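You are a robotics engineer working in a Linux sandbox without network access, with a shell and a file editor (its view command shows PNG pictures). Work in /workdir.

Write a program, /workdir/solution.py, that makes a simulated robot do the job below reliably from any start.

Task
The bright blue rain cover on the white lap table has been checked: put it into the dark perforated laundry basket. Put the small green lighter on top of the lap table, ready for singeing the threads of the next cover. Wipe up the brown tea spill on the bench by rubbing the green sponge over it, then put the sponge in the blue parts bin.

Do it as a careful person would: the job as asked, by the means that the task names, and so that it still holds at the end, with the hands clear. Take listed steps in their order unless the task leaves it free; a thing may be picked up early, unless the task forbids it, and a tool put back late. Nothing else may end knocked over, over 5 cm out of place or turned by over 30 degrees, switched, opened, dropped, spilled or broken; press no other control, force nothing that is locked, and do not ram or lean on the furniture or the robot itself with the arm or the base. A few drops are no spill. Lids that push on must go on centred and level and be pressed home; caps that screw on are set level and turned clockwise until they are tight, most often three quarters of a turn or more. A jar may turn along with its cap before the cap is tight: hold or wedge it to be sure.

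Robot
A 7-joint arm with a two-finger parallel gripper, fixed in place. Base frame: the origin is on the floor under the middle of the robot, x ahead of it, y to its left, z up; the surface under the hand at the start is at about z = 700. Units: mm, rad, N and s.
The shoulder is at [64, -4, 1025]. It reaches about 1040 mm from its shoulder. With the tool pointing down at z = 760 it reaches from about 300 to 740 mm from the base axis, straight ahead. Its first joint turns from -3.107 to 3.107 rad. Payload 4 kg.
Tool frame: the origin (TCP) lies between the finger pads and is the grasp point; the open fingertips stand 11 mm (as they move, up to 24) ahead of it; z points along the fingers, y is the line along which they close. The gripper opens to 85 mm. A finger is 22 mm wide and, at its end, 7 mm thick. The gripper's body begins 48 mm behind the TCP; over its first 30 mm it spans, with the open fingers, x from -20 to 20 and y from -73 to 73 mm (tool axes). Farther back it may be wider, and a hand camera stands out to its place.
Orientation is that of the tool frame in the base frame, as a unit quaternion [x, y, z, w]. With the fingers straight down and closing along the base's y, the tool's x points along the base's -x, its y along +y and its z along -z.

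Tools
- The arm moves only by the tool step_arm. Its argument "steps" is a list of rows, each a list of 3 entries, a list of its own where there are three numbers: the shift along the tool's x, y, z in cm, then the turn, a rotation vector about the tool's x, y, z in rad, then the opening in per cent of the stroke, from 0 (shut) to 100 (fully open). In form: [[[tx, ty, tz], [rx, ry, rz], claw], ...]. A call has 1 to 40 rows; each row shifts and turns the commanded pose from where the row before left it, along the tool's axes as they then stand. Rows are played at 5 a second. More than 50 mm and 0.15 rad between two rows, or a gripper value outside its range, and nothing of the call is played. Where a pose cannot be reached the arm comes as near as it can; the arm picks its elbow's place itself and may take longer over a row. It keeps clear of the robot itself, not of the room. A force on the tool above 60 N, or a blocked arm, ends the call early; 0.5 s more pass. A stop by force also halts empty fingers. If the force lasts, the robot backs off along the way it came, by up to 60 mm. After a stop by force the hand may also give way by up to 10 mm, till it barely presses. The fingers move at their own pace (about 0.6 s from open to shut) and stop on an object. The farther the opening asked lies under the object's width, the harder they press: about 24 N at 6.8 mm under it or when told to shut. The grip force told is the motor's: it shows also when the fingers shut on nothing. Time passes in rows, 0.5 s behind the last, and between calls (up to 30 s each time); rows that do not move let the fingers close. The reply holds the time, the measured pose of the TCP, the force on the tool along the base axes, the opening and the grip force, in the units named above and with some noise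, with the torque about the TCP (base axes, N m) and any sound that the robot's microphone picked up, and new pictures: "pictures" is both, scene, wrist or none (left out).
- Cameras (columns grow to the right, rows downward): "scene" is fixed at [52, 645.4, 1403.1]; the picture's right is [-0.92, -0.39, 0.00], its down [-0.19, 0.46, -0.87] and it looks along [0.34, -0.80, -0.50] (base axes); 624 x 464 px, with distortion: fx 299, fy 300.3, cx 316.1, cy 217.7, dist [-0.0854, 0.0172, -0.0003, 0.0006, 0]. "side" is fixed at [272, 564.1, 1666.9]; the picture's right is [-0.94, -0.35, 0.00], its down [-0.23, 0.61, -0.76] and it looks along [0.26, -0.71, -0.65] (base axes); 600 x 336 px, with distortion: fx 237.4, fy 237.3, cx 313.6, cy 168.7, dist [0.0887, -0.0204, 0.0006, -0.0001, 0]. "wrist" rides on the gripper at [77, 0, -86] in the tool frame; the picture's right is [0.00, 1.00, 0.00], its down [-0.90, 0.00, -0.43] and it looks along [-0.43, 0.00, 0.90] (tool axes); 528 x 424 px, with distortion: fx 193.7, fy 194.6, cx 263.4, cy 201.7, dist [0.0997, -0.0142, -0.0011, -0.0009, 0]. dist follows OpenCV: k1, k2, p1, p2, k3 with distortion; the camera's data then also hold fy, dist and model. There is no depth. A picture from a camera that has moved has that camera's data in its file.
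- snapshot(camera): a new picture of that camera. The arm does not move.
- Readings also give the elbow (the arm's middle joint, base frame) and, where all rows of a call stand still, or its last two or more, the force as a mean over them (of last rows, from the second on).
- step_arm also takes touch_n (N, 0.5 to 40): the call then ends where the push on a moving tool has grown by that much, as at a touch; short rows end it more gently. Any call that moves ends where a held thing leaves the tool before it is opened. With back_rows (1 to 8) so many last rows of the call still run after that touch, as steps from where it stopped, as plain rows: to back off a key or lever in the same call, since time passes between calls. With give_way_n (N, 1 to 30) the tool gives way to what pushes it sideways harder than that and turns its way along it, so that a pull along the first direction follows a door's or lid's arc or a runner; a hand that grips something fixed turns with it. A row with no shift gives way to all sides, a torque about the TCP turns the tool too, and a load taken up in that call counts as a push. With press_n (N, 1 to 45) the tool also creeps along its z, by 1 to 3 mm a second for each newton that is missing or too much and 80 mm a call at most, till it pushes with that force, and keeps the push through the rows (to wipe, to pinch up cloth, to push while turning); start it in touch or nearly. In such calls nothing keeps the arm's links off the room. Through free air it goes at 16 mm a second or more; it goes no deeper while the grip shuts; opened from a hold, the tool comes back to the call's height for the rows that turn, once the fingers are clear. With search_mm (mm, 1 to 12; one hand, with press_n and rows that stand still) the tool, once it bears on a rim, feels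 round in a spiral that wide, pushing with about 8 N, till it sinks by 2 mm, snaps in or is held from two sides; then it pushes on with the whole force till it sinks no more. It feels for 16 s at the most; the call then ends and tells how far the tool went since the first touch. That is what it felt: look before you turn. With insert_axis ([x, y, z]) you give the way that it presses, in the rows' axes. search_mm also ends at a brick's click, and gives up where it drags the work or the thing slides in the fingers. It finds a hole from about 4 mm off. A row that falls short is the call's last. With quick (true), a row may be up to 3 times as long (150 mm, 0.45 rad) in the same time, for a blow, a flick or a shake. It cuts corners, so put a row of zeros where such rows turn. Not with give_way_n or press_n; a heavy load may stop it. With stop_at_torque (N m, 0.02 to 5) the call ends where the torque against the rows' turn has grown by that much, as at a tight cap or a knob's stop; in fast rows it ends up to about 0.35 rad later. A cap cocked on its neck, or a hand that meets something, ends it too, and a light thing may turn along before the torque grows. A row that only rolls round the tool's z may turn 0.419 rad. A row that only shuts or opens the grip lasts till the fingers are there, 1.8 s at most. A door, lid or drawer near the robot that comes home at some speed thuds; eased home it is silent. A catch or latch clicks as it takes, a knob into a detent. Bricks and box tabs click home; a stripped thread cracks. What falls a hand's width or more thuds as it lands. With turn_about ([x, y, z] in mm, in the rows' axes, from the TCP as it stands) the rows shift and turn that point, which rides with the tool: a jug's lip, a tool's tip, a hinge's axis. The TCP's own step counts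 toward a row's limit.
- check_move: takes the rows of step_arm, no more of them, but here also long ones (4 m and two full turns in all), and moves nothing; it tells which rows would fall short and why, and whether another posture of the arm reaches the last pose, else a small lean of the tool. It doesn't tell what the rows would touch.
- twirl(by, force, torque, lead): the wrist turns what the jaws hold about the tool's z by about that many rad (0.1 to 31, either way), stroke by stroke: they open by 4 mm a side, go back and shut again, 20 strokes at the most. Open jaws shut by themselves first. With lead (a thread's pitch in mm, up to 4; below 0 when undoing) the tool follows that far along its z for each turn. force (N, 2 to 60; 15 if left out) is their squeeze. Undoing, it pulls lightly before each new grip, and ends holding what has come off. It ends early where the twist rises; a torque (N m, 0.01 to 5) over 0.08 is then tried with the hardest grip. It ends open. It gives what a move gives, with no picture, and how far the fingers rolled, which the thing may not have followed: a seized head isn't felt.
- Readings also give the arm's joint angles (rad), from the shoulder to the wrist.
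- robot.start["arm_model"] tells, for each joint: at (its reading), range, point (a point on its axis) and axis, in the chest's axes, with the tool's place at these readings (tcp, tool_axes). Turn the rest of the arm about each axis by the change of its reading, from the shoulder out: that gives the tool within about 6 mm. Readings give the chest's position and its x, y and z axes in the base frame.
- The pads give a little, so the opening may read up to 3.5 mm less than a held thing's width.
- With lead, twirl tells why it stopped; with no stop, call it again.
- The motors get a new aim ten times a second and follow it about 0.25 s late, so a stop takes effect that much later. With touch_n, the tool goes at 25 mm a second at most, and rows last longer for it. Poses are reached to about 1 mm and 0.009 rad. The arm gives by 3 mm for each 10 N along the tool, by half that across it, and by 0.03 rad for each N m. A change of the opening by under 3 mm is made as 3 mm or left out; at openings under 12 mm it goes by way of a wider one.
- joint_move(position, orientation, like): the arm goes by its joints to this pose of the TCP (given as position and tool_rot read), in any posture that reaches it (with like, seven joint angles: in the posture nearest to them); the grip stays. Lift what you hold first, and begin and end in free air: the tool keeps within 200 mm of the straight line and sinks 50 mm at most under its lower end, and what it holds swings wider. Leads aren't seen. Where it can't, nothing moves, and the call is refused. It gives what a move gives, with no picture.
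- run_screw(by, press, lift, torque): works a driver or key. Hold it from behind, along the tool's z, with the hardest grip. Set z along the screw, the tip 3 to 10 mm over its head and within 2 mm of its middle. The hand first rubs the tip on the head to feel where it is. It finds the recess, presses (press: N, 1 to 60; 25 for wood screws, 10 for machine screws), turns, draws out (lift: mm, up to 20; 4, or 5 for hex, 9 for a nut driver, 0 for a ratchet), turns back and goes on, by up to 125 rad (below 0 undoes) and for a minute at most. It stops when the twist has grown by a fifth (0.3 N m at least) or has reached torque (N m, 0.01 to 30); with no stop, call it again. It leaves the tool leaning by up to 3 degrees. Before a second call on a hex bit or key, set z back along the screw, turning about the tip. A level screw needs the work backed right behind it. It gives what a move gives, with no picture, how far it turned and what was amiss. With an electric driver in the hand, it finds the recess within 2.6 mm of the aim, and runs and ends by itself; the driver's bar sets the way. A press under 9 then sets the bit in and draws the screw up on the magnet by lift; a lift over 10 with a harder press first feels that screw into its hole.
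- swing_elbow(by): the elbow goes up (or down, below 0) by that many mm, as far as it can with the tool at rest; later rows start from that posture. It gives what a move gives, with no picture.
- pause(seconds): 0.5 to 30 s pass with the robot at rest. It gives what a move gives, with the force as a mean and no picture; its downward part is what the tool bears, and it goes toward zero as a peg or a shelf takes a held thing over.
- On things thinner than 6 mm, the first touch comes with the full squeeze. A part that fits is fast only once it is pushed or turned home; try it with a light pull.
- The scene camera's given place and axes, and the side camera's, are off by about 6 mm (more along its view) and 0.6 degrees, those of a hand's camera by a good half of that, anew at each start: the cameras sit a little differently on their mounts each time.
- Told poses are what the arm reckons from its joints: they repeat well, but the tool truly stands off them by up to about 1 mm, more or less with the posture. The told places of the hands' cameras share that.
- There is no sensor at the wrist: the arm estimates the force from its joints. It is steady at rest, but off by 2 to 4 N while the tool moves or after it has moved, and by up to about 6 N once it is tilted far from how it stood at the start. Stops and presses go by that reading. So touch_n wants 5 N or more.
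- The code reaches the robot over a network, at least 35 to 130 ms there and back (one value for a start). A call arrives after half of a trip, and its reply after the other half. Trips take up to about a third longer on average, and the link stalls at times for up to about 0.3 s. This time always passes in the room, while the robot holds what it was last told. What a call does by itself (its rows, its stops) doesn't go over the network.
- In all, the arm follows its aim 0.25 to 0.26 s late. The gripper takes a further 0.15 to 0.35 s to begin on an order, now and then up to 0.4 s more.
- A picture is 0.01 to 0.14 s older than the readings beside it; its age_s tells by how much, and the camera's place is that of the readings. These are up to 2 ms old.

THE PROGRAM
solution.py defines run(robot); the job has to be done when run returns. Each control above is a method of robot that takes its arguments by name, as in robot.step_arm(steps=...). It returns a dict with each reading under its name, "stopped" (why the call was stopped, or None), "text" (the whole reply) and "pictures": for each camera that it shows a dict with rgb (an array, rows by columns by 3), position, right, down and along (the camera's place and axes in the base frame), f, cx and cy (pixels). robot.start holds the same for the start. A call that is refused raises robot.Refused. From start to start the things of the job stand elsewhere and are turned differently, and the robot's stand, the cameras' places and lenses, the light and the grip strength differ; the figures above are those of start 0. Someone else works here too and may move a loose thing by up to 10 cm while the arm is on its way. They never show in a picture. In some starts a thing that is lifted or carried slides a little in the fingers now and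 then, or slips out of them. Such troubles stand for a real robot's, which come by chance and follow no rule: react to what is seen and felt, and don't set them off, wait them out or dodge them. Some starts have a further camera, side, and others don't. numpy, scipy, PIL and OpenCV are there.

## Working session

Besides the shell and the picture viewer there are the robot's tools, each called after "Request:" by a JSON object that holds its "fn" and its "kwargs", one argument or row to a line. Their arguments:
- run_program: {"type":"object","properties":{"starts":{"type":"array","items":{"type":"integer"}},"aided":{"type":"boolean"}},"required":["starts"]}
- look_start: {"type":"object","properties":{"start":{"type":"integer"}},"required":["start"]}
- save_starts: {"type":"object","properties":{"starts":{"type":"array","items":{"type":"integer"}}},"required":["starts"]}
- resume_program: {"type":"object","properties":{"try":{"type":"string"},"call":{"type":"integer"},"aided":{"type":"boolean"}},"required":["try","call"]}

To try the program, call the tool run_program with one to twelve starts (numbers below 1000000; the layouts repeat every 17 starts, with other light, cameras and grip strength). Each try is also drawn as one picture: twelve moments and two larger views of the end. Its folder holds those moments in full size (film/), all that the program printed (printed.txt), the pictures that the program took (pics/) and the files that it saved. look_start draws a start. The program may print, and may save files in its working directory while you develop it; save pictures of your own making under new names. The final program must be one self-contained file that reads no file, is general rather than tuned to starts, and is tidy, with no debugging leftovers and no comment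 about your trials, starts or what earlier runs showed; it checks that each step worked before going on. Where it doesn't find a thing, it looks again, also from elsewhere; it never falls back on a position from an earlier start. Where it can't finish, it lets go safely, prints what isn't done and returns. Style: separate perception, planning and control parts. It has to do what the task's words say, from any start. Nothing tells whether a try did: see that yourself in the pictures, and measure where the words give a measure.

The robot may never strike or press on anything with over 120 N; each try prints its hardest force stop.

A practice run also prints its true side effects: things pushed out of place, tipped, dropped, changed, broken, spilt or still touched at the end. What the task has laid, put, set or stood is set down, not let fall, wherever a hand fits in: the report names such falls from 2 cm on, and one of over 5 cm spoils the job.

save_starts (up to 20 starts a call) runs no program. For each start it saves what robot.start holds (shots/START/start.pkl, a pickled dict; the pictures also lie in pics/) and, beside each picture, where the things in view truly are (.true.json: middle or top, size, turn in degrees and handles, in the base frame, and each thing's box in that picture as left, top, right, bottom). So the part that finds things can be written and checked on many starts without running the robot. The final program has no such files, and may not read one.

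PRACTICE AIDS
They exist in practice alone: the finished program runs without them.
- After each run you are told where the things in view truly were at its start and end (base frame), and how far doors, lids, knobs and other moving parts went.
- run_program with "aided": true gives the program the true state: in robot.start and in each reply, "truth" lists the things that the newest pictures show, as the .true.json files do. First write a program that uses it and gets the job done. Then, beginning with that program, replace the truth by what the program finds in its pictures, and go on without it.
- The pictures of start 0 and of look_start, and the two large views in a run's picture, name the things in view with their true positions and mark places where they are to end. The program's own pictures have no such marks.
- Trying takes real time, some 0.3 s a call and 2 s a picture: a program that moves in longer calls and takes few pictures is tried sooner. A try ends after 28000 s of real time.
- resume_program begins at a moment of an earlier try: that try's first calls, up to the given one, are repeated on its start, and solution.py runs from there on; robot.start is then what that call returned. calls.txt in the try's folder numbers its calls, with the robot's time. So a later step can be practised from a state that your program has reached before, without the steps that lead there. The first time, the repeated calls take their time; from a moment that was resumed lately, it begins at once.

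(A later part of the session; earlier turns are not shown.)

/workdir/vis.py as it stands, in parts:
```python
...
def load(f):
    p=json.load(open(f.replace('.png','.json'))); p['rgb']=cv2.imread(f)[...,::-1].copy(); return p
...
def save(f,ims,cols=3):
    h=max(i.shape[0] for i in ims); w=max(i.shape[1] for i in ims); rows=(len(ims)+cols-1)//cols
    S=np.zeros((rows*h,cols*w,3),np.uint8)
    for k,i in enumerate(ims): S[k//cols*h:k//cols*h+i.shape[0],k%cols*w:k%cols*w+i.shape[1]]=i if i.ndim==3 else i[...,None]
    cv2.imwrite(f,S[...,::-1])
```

```bash
cd /workdir && cat runs/034_start113/calls.txt | sed -n 60,96p | cut -c1-150; ls runs/034_start113/pics | tail -30; cat runs/034_start113/pics/003_wrist.json; ls runs/034_start113/film
```

```text
60 122.4 s step_arm
61 125.7 s step_arm
62 125.7 s snapshot
63 127.3 s step_arm
64 127.4 s snapshot
65 128.5 s step_arm
66 130.7 s step_arm
67 130.7 s snapshot
68 133.7 s step_arm
69 135.3 s step_arm
70 138.0 s step_arm
71 138.1 s snapshot
72 139.8 s step_arm
73 139.9 s snapshot
74 142.7 s step_arm
75 144.7 s step_arm
76 153.3 s step_arm
77 156.4 s step_arm
78 157.4 s step_arm
79 159.0 s step_arm
80 159.1 s snapshot
81 160.9 s step_arm
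82 161.0 s snapshot
83 167.7 s step_arm
84 167.8 s snapshot
85 170.4 s step_arm
86 170.5 s snapshot
87 175.2 s step_arm
88 175.3 s snapshot
89 182.4 s step_arm
90 184.0 s step_arm
91 185.9 s step_arm
92 188.7 s step_arm
93 188.7 s snapshot
94 189.8 s step_arm
95 189.8 s snapshot
96 194.2 s step_arm
069_wrist.json
069_wrist.png
072_wrist.json
072_wrist.png
074_wrist.json
074_wrist.png
078_wrist.json
078_wrist.png
080_wrist.json
080_wrist.png
083_wrist.json
083_wrist.png
088_wrist.json
088_wrist.png
090_wrist.json
090_wrist.png
099_wrist.json
099_wrist.png
101_wrist.json
101_wrist.png
104_wrist.json
104_wrist.png
106_wrist.json
106_wrist.png
108_wrist.json
108_wrist.png
114_wrist.json
114_wrist.png
116_wrist.json
116_wrist.png
{"position": [361.7, 420.4, 1276.0], "right": [-0.0017, -1.0, 0.0019], "down": [-0.9563, 0.0022, 0.2926], "along": [-0.2927, -0.0014, -0.9563], "f": 193.7, "cx": 263.4, "cy": 201.7, "fy": 194.6, "dist": [0.0997, -0.0142, -0.0011, -0.0009, 0], "model": "radial", "age_s": 0.041}00_0s.png
01_19s.png
02_31s.png
03_44s.png
04_56s.png
05_78s.png
06_103s.png
07_118s.png
08_134s.png
09_153s.png
10_182s.png
11_194s.png
```

View /workdir/runs/034_start123/film.png

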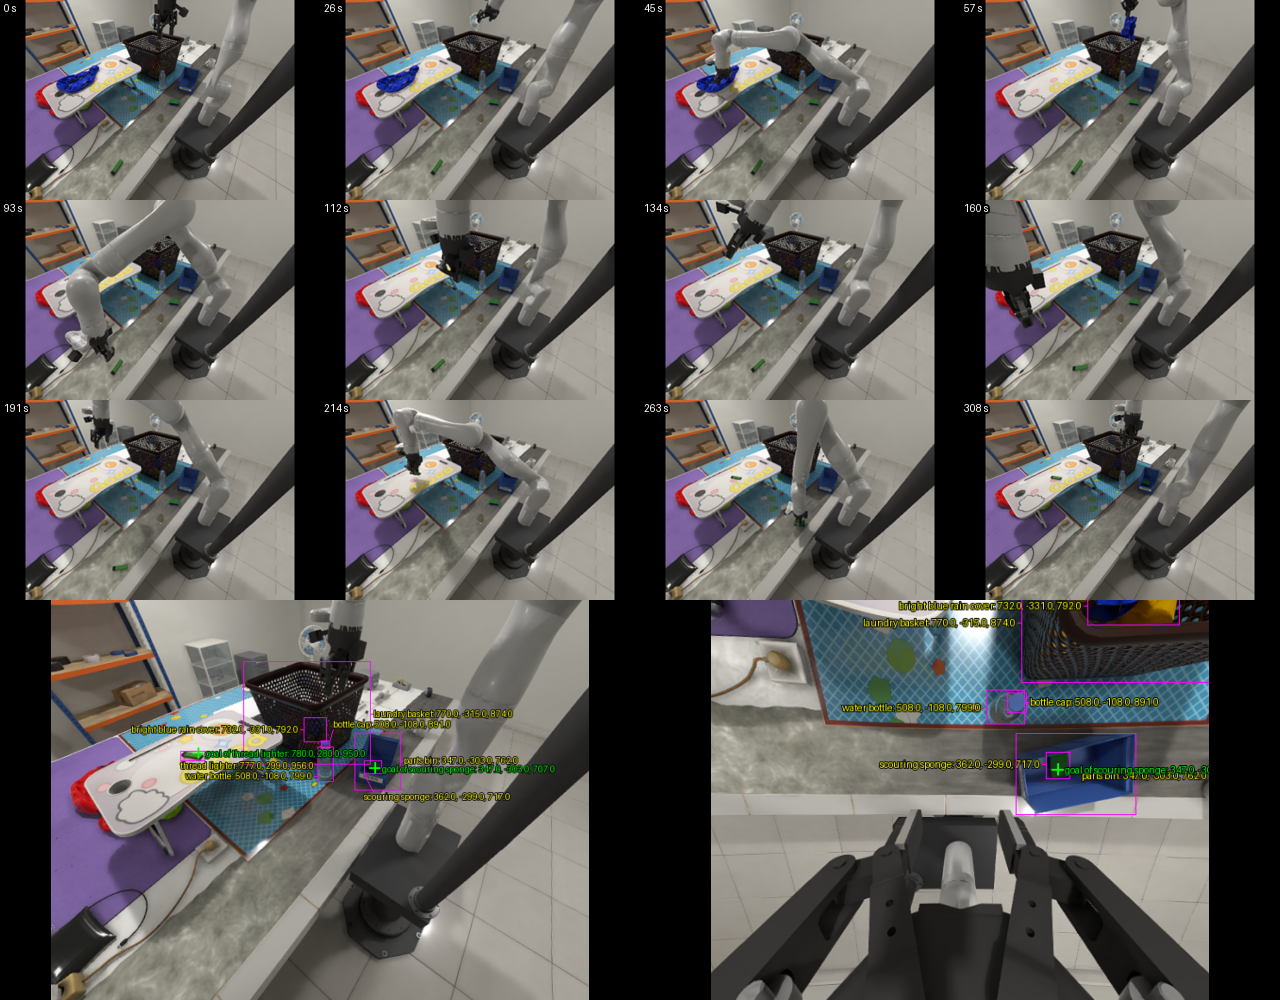

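```bash
cd /workdir && grep -h "find_spill -> A" runs/033_start101/log.txt runs/033_start102/log.txt runs/033_start111/log.txt | cut -c1-160
cat > t40.py <<'EOF'
# before / after crops of the spill place from the saved wrist pictures of a final-build try
import sys, glob, json, numpy as np, cv2
from PIL import Image
sponge = eval(sys.argv[2]); off = np.array(eval(sys.argv[3]), float)
tiles=[]
for run in sorted(glob.glob(sys.argv[1])):
    s=int(run.split('start')[1]); place=np.array([*sponge[s],700.0]); place[:2]+=off
    x,y=np.meshgrid(np.arange(90,-90,-1.0),np.arange(90,-90,-1.0),indexing='ij')
    G=np.dstack([x+place[0],y+place[1],np.full(x.shape,700.0)])
    close=[]
    for f in sorted(glob.glob(run+'/pics/*_wrist.json')):
        c=json.load(open(f)); R=np.array([c['right'],c['down'],c['along']]); o=np.array(c['position'])
        l=R@(place-o)
        if l[2]>50 and np.linalg.norm(l)<330 and abs(l[0]/l[2])<0.6 and -0.7<l[1]/l[2]<0.3:
            K=np.array([[c['f'],0,c['cx']],[0,c['fy'],c['cy']],[0,0,1]])
            uv,_=cv2.projectPoints(((G-o)@R.T).reshape(-1,1,3),np.zeros(3),np.zeros(3),K,np.array(c['dist'],float))
            uv=uv.reshape(*x.shape,2).astype(np.float32)
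            im=cv2.remap(np.array(Image.open(f[:-4]+'png').convert('RGB')),uv[...,0],uv[...,1],cv2.INTER_LINEAR)
            cv2.putText(im,f"{s}:{f.split('/')[-1][:3]}",(3,16),0,0.5,(255,0,0),1)
            close.append(im)
    tiles.append(np.vstack([close[-3],close[-1]]))
while len(tiles)%6: tiles.append(np.zeros_like(tiles[0]))
Image.fromarray(np.vstack([np.hstack(tiles[i:i+6]) for i in range(0,len(tiles),6)])).save('v/spill_final.png')
EOF
```

```text
  find_spill -> A(331, 3)[380.   2. 700.] (0.1s)
  find_spill -> A(349, 3)[379.   2. 700.] (0.0s)
  find_spill -> A(323, 3)[ 329. -149.  700.] (0.1s)
  find_spill -> A(346, 3)[ 328. -150.  700.] (0.0s)
  find_spill -> A(334, 3)[332. 156. 700.] (0.1s)
  find_spill -> A(274, 3)[331. 157. 700.] (0.0s)
```

```bash
cd /workdir && python t40.py 'runs/034_start*' '{113:(330,-230),114:(330,-80),115:(330,-80),116:(330,-230),117:(330,20),118:(380,-180),119:(330,-330),120:(380,20),121:(330,-230),122:(330,-330),123:(330,-30),124:(330,-230)}' '(0,182)' && cat runs/034_start*/printed.txt | sort | uniq -c; for d in runs/034_start*; do cmp $d/solution.py solution.py; done
```

```text
      1 Could not put the lighter on the lap table at try 1: stopped in row 28: the held thing left the tool
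      1 Could not put the lighter on the lap table at try 1: stopped in row 29: the held thing left the tool
      1 Could not put the lighter on the lap table at try 1: stopped in row 7: the held thing left the tool
      1 Could not put the lighter on the lap table at try 2: stopped in row 4: the held thing left the tool
     12 The job is done.
```

View /workdir/v/spill_final.png

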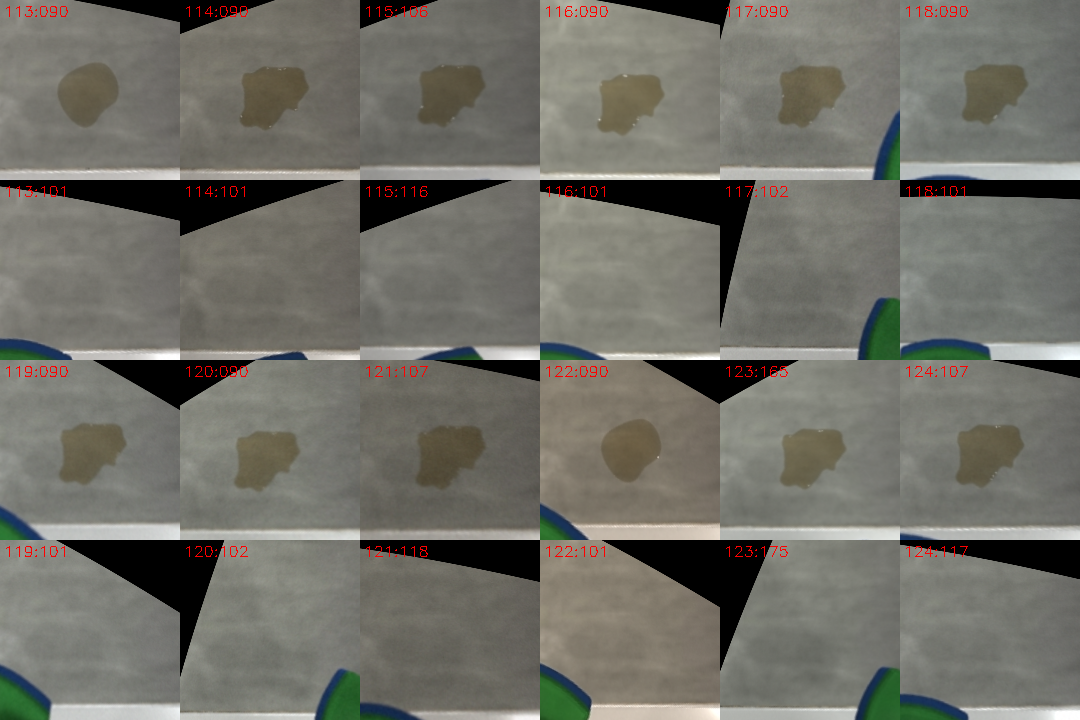

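```bash
cd /workdir && for s in 115 121; do echo == $s; sed -n 44,76p runs/034_start$s/calls.txt | tr '\n' ';'; echo; ls runs/034_start$s/film | tr '\n' ' '; echo; done; grep -l "left the tool" runs/*/printed.txt | tr '\n' ' '
```

```text
== 115
44 98.5 s snapshot;45 100.2 s step_arm;46 101.3 s step_arm;47 108.3 s step_arm;48 109.3 s step_arm;49 111.0 s step_arm;50 114.5 s joint_move;51 116.5 s step_arm;52 116.7 s snapshot;53 121.2 s joint_move;54 121.3 s snapshot;55 124.7 s joint_move;56 124.8 s snapshot;57 128.8 s joint_move;58 129.0 s snapshot;59 130.9 s joint_move;60 131.1 s snapshot;61 133.6 s joint_move;62 133.8 s snapshot;63 136.8 s joint_move;64 136.9 s snapshot;65 140.7 s step_arm;66 140.8 s snapshot;67 142.3 s step_arm;68 142.5 s snapshot;69 148.2 s step_arm;70 148.3 s snapshot;71 150.2 s step_arm;72 150.3 s snapshot;73 152.3 s step_arm;74 155.7 s step_arm;75 155.8 s snapshot;76 157.5 s step_arm;
00_0s.png 01_19s.png 02_38s.png 03_52s.png 04_74s.png 05_93s.png 06_114s.png 07_129s.png 08_148s.png 09_167s.png 10_209s.png 11_229s.png 
== 121
44 92.7 s step_arm;45 92.8 s snapshot;46 94.8 s step_arm;47 95.8 s step_arm;48 102.3 s step_arm;49 103.4 s step_arm;50 105.0 s step_arm;51 108.8 s joint_move;52 110.8 s step_arm;53 110.9 s snapshot;54 115.5 s joint_move;55 115.6 s snapshot;56 118.9 s joint_move;57 119.0 s snapshot;58 123.0 s joint_move;59 123.1 s snapshot;60 125.2 s joint_move;61 125.3 s snapshot;62 128.0 s joint_move;63 128.1 s snapshot;64 131.1 s joint_move;65 131.3 s snapshot;66 135.3 s step_arm;67 135.4 s snapshot;68 137.1 s step_arm;69 137.2 s snapshot;70 142.6 s step_arm;71 142.7 s snapshot;72 144.3 s step_arm;73 144.4 s snapshot;74 146.8 s step_arm;75 152.0 s step_arm;76 152.1 s snapshot;
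00_0s.png 01_13s.png 02_31s.png 03_45s.png 04_67s.png 05_86s.png 06_109s.png 07_123s.png 08_143s.png 09_161s.png 10_194s.png 11_221s.png 
runs/011_start43/printed.txt runs/011_start45/printed.txt runs/011_start50/printed.txt runs/012_start54/printed.txt runs/012_start60/printed.txt runs/012_start61/printed.txt runs/014_start64/printed.txt runs/014_start71/printed.txt runs/016_start71/printed.txt runs/018_start82/printed.txt runs/025_start90/printed.txt runs/025_start93/printed.txt runs/029_start82/printed.txt runs/034_start115/printed.txt runs/034_start121/printed.txt runs/034_start123/printed.txt 
```

View /workdir/runs/034_start121/film.png

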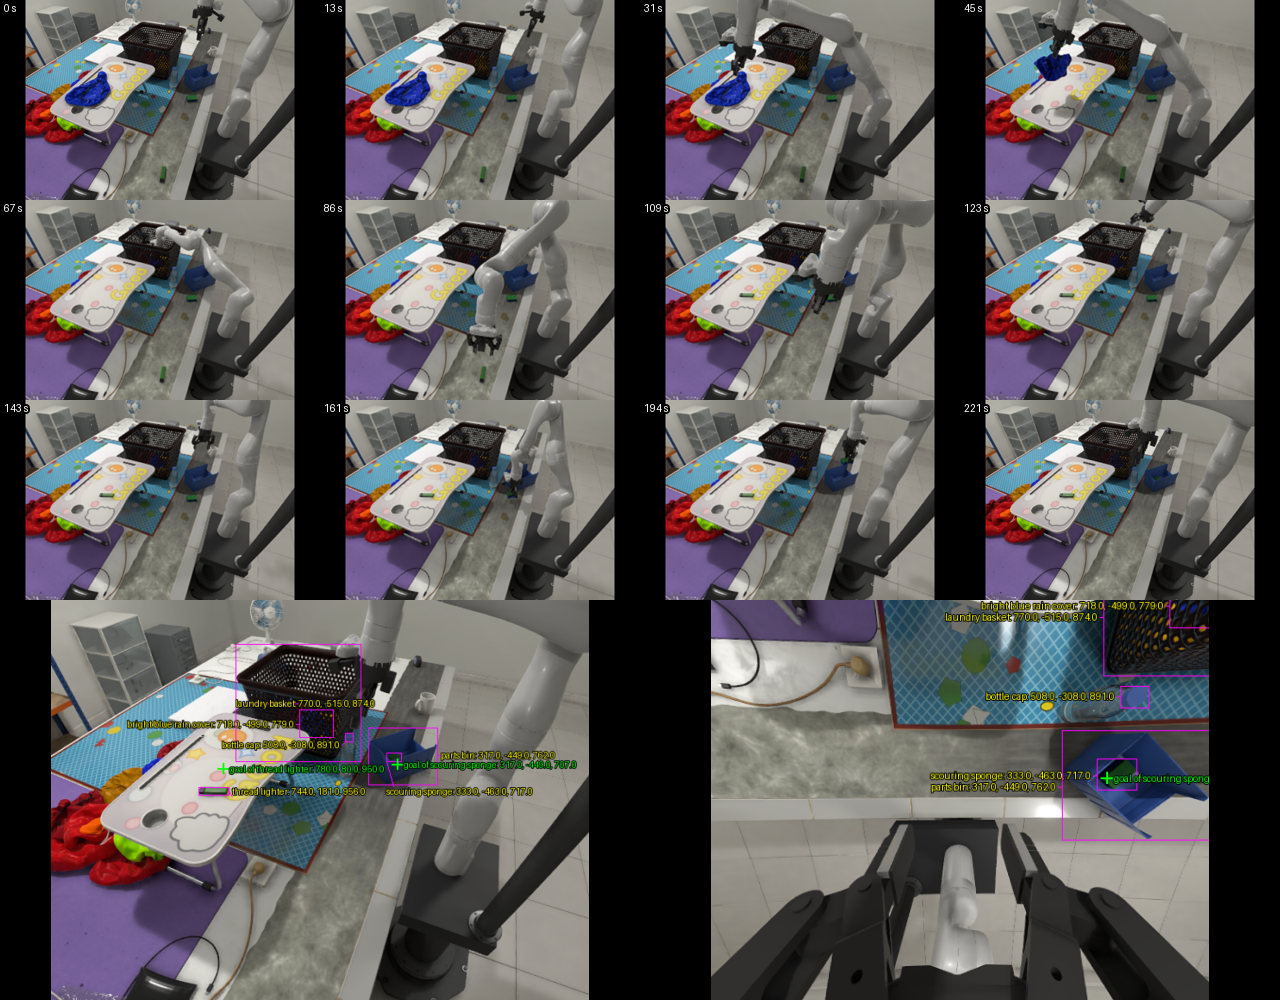

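```bash
cd /workdir && cp solution.py bak/solution_final_034.py && cat > solution.py <<'EOF'
def run(robot):
    s = robot.start
    print(s["position"], s["tool_rot"], s["gripper_width"], s["stopped"])
    print(s["text"][:700])
EOF
sed -n '/onto_table/,+12p' runs/033_start104/log.txt | cut -c1-260 | head -40; cat devtail.py
```

```text
  onto_table -> P([796.3 100.4 979.7] z[ 0.29  0.03 -0.96] x[0.95 0.13 0.3 ]) (0.3s)
#48 step_arm 29 {} t111.0 [796.7, 101.0, 1017.9] F[-0.6, -1.4, -1.1] w24.0/22.6 q[ 0.11  0.95 -0.1   0.49  0.1   1.4  -0.03] 
#49 step_arm 4 {'touch_n': 6.0} t113.7 [797.3, 100.9, 980.8] F[-0.5, -1.0, 0.4] w24.0/22.1 q[ 0.11  0.93 -0.1   0.65  0.1   1.26 -0.04] ["stopped in row 4: the force on the tool changed by as much as was asked; the commanded pose now lies on the row's line, as
#50 step_arm 3 {} t115.4 [796.4, 100.5, 980.5] F[-0.1, -0.6, -0.8] w48.0/0.1 q[ 0.11  0.92 -0.1   0.66  0.1   1.25 -0.04] ['mean force: [-0.22, -0.56, -0.56]']
#51 step_arm 2 {} t116.4 [790.1, 100.0, 1001.8] F[-0.1, -0.3, -1.8] w48.0/0.1 q[ 0.11  0.9  -0.1   0.64  0.1   1.3  -0.03] 
#52 step_arm 2 {} t117.3 [790.1, 99.6, 1050.1] F[0.9, -0.6, -1.1] w48.0/0.0 q[ 0.12  0.93 -0.1   0.42  0.09  1.49 -0.02] 
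#53 step_arm 7 {} t119.5 [699.5, 39.1, 1183.7] F[-1.2, -1.0, 1.2] w48.0/0.1 q[ 0.02  0.67 -0.12  0.49  0.06  1.68  0.06] 
#54 snapshot
#55 step_arm 4 {} t121.0 [686.4, 137.4, 1183.1] F[-0.7, -0.5, 1.0] w48.0/0.0 q[ 0.2   0.68 -0.1   0.48  0.1   1.69 -0.11] 
#56 snapshot
  refit_table -> T([801.  101.9 700. ] yaw 91 w400.0 m0.85) (0.1s)
  find_box -> T([803.1 103.8 950. ] yaw 7 w24.0 m0.92) (0.1s)
  find_box -> T([ 331.  -226.3  700. ] yaw 28 w47.0 m0.95) (0.3s)


# ---- dev only
def _instrument():
    import time, pickle, os, traceback
    log = open("log.txt", "w", buffering=1)
    np.set_printoptions(precision=2, suppress=True, linewidth=200)
    def short(v):
        if isinstance(v, Pose):
            return f"P({v.at.round(1)} z{v.axes[:,2].round(2)} x{v.axes[:,0].round(2)})"
        if isinstance(v, Thing): return f"T({v.foot.round(1)} yaw {np.degrees(v.yaw):.0f} w{v.size[1]} m{v.match:.2f})"
        if isinstance(v, Cloth): return f"Cloth({v.middle.round()} d{v.depth.max():.0f} n{len(v.points)})"
        if isinstance(v, np.ndarray): return str(v.round(3)) if v.size < 10 else f"A{v.shape}{v.reshape(-1, v.shape[-1]).mean(0).round() if len(v) else ''}"
        if isinstance(v, list): return f"[{len(v)}: {short(v[0])} .. {short(v[-1])}]" if v else "[]"
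        if isinstance(v, tuple): return "(" + ", ".join(short(x) for x in v) + ")"
        return str(v)[:100]
    def wrapf(owner, name):
        f = owner[name] if isinstance(owner, dict) else getattr(owner, name)
        def g(*a, **k):
            t = time.process_time()
            try: r = f(*a, **k)
            except Exception as e:
                log.write(f"  {name} RAISED {e!r}\n"); raise
            log.write(f"  {name} -> {short(r)} ({time.process_time()-t:.1f}s)\n"); return r
        if isinstance(owner, dict): owner[name] = g
        else: setattr(owner, name, g)
    G = globals()
    for n in list(G):
        if callable(G[n]) and (n.startswith("find_") or n in "mount_error locate_cover cloth_is_there box_is_there between_fingers spill_left cover_on_rim bin_has_moved green_within refit_table".split()): wrapf(G, n)
    for n in "grasp pinch into_basket onto_table into_bin wipe".split(): wrapf(Planner, n)
    def margin(name, f):
        g = G[name]
        def h(*a):
            try: log.write(f"  MARGIN {name} {f(*a):.2f}\n")
            except Exception as e: log.write(f"  MARGIN {name} {e!r}\n")
            return g(*a)
        G[name] = h
    def m_cloth(view, cloth):
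        inner = cloth.points[cloth.depth > 0.15 * cloth.depth.max()]; inner = inner[view.sees(inner)]
        return view.sample(closed(view.bright_blue, 7), inner[None]).mean()
    def m_box(view, box, kind):
        top = box.to_base(level_grid((-0.3, 0.31), (-0.3, 0.31), 1.0, 0.1) * box.size)
        return max(view.sample(getattr(view, look.colour), top).mean() for look in kind.looks)
    def m_green(views, thing, z, margin=0):
        grid = grid_round(thing.foot, 0.6 * thing.size[0], z, 3); green, seen = vote(views, "leaf_green", grid)
        return ((green > 0.9) & (seen > 0.9) & (thing.inset(grid) > margin)).sum() * 9
    margin("cloth_is_there", m_cloth); margin("box_is_there", m_box); margin("green_within", m_green)
    state = dict(n=0)
    os.makedirs("views", exist_ok=True)
    _init, _remount = View.__init__, View.remount
    def init(s, picture, pose, opening, held=0.0):
        pic = dict(picture); pic["rgb"] = cv2.imencode(".png", np.asarray(pic["rgb"]))[1]
        pickle.dump((pic, pose.at, pose.axes, opening, held), open(f"views/{state['n']:03d}.pkl", "wb"))
        _init(s, picture, pose, opening, held)
    View.__init__ = init
    _me = G["mount_error"]
    def me(views):
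        r = _me(views); pickle.dump(r, open("views/mount.pk", "wb")); return r
    G["mount_error"] = me
    class Spy:
        def __init__(s, r):
            s.r, s.start, s.Refused = r, dict(r.start), r.Refused
        def __getattr__(s, name):
            def call(**k):
                r = getattr(s.r, name)(**k); state["n"] += 1
                if name == "snapshot":
                    log.write(f"#{state['n']} snapshot\n"); return r
                opts = {a: b for a, b in k.items() if a not in ("steps", "position", "orientation", "like")}
                extra = [l for l in r["text"].split("\n") if l.split(":")[0] not in ("clock", "position", "tool_rot", "force", "torque", "gripper_width", "gripper_force", "joint angles", "elbow", "chest position", "chest axes") and "joints allow" not in l]
                log.write(f"#{state['n']} {name} {len(k.get('steps', []))} {opts} t{r.get('clock')} {r.get('position')} F{r.get('force')} w{r.get('gripper_width')}/{r.get('gripper_force')} q{np.round(r.get('joint angles', []), 2)} {extra or ''}\n")
                return r
            return call
    return Spy, log
_run = run
def run(robot):
    Spy, log = _instrument()
    import builtins
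    def p(*a): log.write("PRINT " + " ".join(map(str, a)) + "\n"); builtins.print(*a)
    globals()["print"] = p
    _run(Spy(robot))
```

Request:
{"fn": "resume_program", "kwargs": {
  "try": "runs/034_start121",
  "call": 48
}}

```text
start 121: the program ran to its end; ended at 102 s after 0 calls; force stops 0; side effects: none; picture: runs/035_start121/film.png
truly, at the start (base frame, mm): bright blue rain cover middle [844.0, 183.0, 960.0], its own corners (two of the hem, then the upper outer ends) [[759.0, 270.0, 967.0], [753.0, 132.0, 959.0], [904.0, 30.0, 971.0], [949.0, 297.0, 959.0]], the middle of its top edge [933.0, 167.0, 953.0], 90% lying open; laundry basket middle [770.0, -515.0, 874.0], turned -90.0 degrees; thread lighter middle [323.0, 367.0, 706.0], turned -77.0 degrees; lap table top top [780.0, 80.0, 950.0], turned -90.0 degrees; scouring sponge middle [330.0, -230.0, 713.0]; parts bin middle [317.0, -449.0, 762.0], turned -41.0 degrees; bottle cap middle [508.0, -308.0, 891.0], turned 110.0 degrees
truly, at the end (base frame, mm): bright blue rain cover middle [718.0, -499.0, 779.0], its own corners (two of the hem, then the upper outer ends) [[730.0, -424.0, 764.0], [655.0, -465.0, 754.0], [721.0, -508.0, 747.0], [793.0, -482.0, 753.0]], the middle of its top edge [786.0, -555.0, 804.0], 41% lying open; laundry basket middle [770.0, -515.0, 874.0], turned -90.0 degrees; thread lighter middle [744.0, 181.0, 956.0], turned -159.0 degrees; lap table top top [780.0, 80.0, 950.0], turned -90.0 degrees; scouring sponge middle [330.0, -230.0, 713.0]; parts bin middle [317.0, -449.0, 762.0], turned -41.0 degrees; lap table middle [802.0, 99.0, 931.0], turned -90.0 degrees; left folding leg middle [800.0, 333.0, 774.0], turned to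 0.0 degrees (shut 0.0, open 96.0); mains plug middle [600.0, 235.0, 725.0], turned -90.0 degrees; right folding leg middle [800.0, -132.0, 774.0], turned to -0.0 degrees (shut 0.0, open 96.0); lime rain cover middle [962.0, 292.0, 736.0], its own corners (two of the hem, then the upper outer ends) [[912.0, 336.0, 737.0], [867.0, 210.0, 704.0], [1066.0, 278.0, 748.0], [1056.0, 370.0, 762.0]], the middle of its top edge [1079.0, 291.0, 749.0], 70% lying open; crimson rain cover middle [988.0, 371.0, 717.0], its own corners (two of the hem, then the upper outer ends) [[909.0, 413.0, 721.0], [890.0, 283.0, 722.0], [1057.0, 305.0, 704.0], [1094.0, 471.0, 711.0]], the middle of its top edge [1096.0, 369.0, 704.0], 85% lying open
truly, parts that move: left folding leg turns from 0 (shut) to 96 (open) degrees: -0 at the start, -0 to -0 on the way, 0 at the end; right folding leg turns from 0 (shut) to 96 (open) degrees: -0 at the start, -0 to -0 on the way, -0 at the end
[770.7, 135.9, 1018.9] [0.982, 0.121, 0.141, -0.018] 0.0 stopped in row 28: the held thing left the tool; the commanded pose is now the measured one
clock: 102.3
position: [770.7, 135.9, 1018.9]
tool_rot: [0.982, 0.121, 0.141, -0.018]
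force: [1.4, -1.5, 0.7]
torque: [0.27, -0.08, 0.18]
gripper_width: 0.0
gripper_force: 28.5
joint angles: [0.138, 0.881, -0.136, 0.625, 0.096, 1.354, 0.026]
elbow: [382.1, 38.9, 1292.8]
joints allow a turn about the tool's z of: [3.316, -3.142]
chest position: [-0.1, 0.1, 1024.7]
chest axes: [[1.0, -0.0001, 0.0], [0.0001, 1.0, 0.0], [0.0, 0.0, 1.0]]
stopped in row 28: the held thing left the tool; the commanded pose is now the measured one
```

Request:
{"fn": "resume_program", "kwargs": {
  "try": "runs/034_start115",
  "call": 47
}}

```text
start 115: the program ran to its end; ended at 108 s after 0 calls; force stops 0; side effects: none; picture: runs/036_start115/film.png
truly, at the start (base frame, mm): bright blue rain cover middle [844.0, 333.0, 960.0], its own corners (two of the hem, then the upper outer ends) [[759.0, 419.0, 967.0], [753.0, 282.0, 959.0], [904.0, 180.0, 971.0], [949.0, 447.0, 959.0]], the middle of its top edge [933.0, 317.0, 953.0], 90% lying open; laundry basket middle [770.0, -365.0, 874.0], turned -90.0 degrees; thread lighter middle [241.0, 260.0, 706.0], turned -18.0 degrees; lap table top top [780.0, 230.0, 950.0], turned -90.0 degrees; scouring sponge middle [330.0, -80.0, 713.0]; parts bin middle [338.0, -350.0, 762.0], turned -168.0 degrees; bottle cap middle [508.0, -158.0, 891.0], turned 110.0 degrees
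truly, at the end (base frame, mm): bright blue rain cover middle [769.0, -390.0, 795.0], its own corners (two of the hem, then the upper outer ends) [[716.0, -374.0, 766.0], [702.0, -357.0, 830.0], [741.0, -384.0, 767.0], [841.0, -388.0, 730.0]], the middle of its top edge [845.0, -440.0, 795.0], 32% lying open; laundry basket middle [770.0, -365.0, 874.0], turned -90.0 degrees; thread lighter middle [754.0, 259.0, 956.0], turned 18.0 degrees; lap table top top [780.0, 230.0, 950.0], turned -90.0 degrees; scouring sponge middle [330.0, -80.0, 713.0]; parts bin middle [338.0, -350.0, 762.0], turned -168.0 degrees; lap table middle [802.0, 249.0, 931.0], turned -90.0 degrees; right folding leg middle [800.0, 17.0, 774.0], turned to -0.0 degrees (shut 0.0, open 96.0); left folding leg middle [800.0, 483.0, 774.0], turned to -0.0 degrees (shut 0.0, open 96.0); mains plug middle [600.0, 385.0, 725.0], turned -90.0 degrees; lime rain cover middle [962.0, 442.0, 735.0], its own corners (two of the hem, then the upper outer ends) [[912.0, 487.0, 737.0], [868.0, 360.0, 704.0], [1066.0, 427.0, 748.0], [1056.0, 519.0, 762.0]], the middle of its top edge [1079.0, 440.0, 749.0], 70% lying open; round orange rain cover middle [1039.0, 318.0, 733.0], its own corners (two of the hem, then the upper outer ends) [[962.0, 379.0, 726.0], [962.0, 239.0, 704.0], [1151.0, 258.0, 761.0], [1122.0, 355.0, 771.0]], the middle of its top edge [1141.0, 299.0, 766.0], 72% lying open
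truly, parts that move: left folding leg turns from 0 (shut) to 96 (open) degrees: -0 at the start, -0 to -0 on the way, -0 at the end; right folding leg turns from 0 (shut) to 96 (open) degrees: -0 at the start, -0 to -0 on the way, -0 at the end
[771.7, 247.9, 1017.6] [0.975, 0.166, 0.144, -0.026] 0.0 stopped in row 29: the held thing left the tool; the commanded pose is now the measured one
clock: 108.3
position: [771.7, 247.9, 1017.6]
tool_rot: [0.975, 0.166, 0.144, -0.026]
force: [-1.5, -0.6, 0.9]
torque: [0.09, -0.13, 0.0]
gripper_width: 0.0
gripper_force: 22.3
joint angles: [0.279, 1.025, -0.333, 0.347, 0.305, 1.491, -0.056]
elbow: [406.2, 93.9, 1245.1]
joints allow a turn about the tool's z of: [2.967, -3.142]
chest position: [-0.1, 0.1, 1024.9]
chest axes: [[1.0, 0.0, -0.0001], [0.0, 1.0, 0.0], [0.0001, 0.0, 1.0]]
stopped in row 29: the held thing left the tool; the commanded pose is now the measured one
```

```bash
cd /workdir && cp bak/solution_final_034.py solution.py && md5sum solution.py
```

```text
71c51ec8dd28f84d9c06ff63f248d587  solution.py
```

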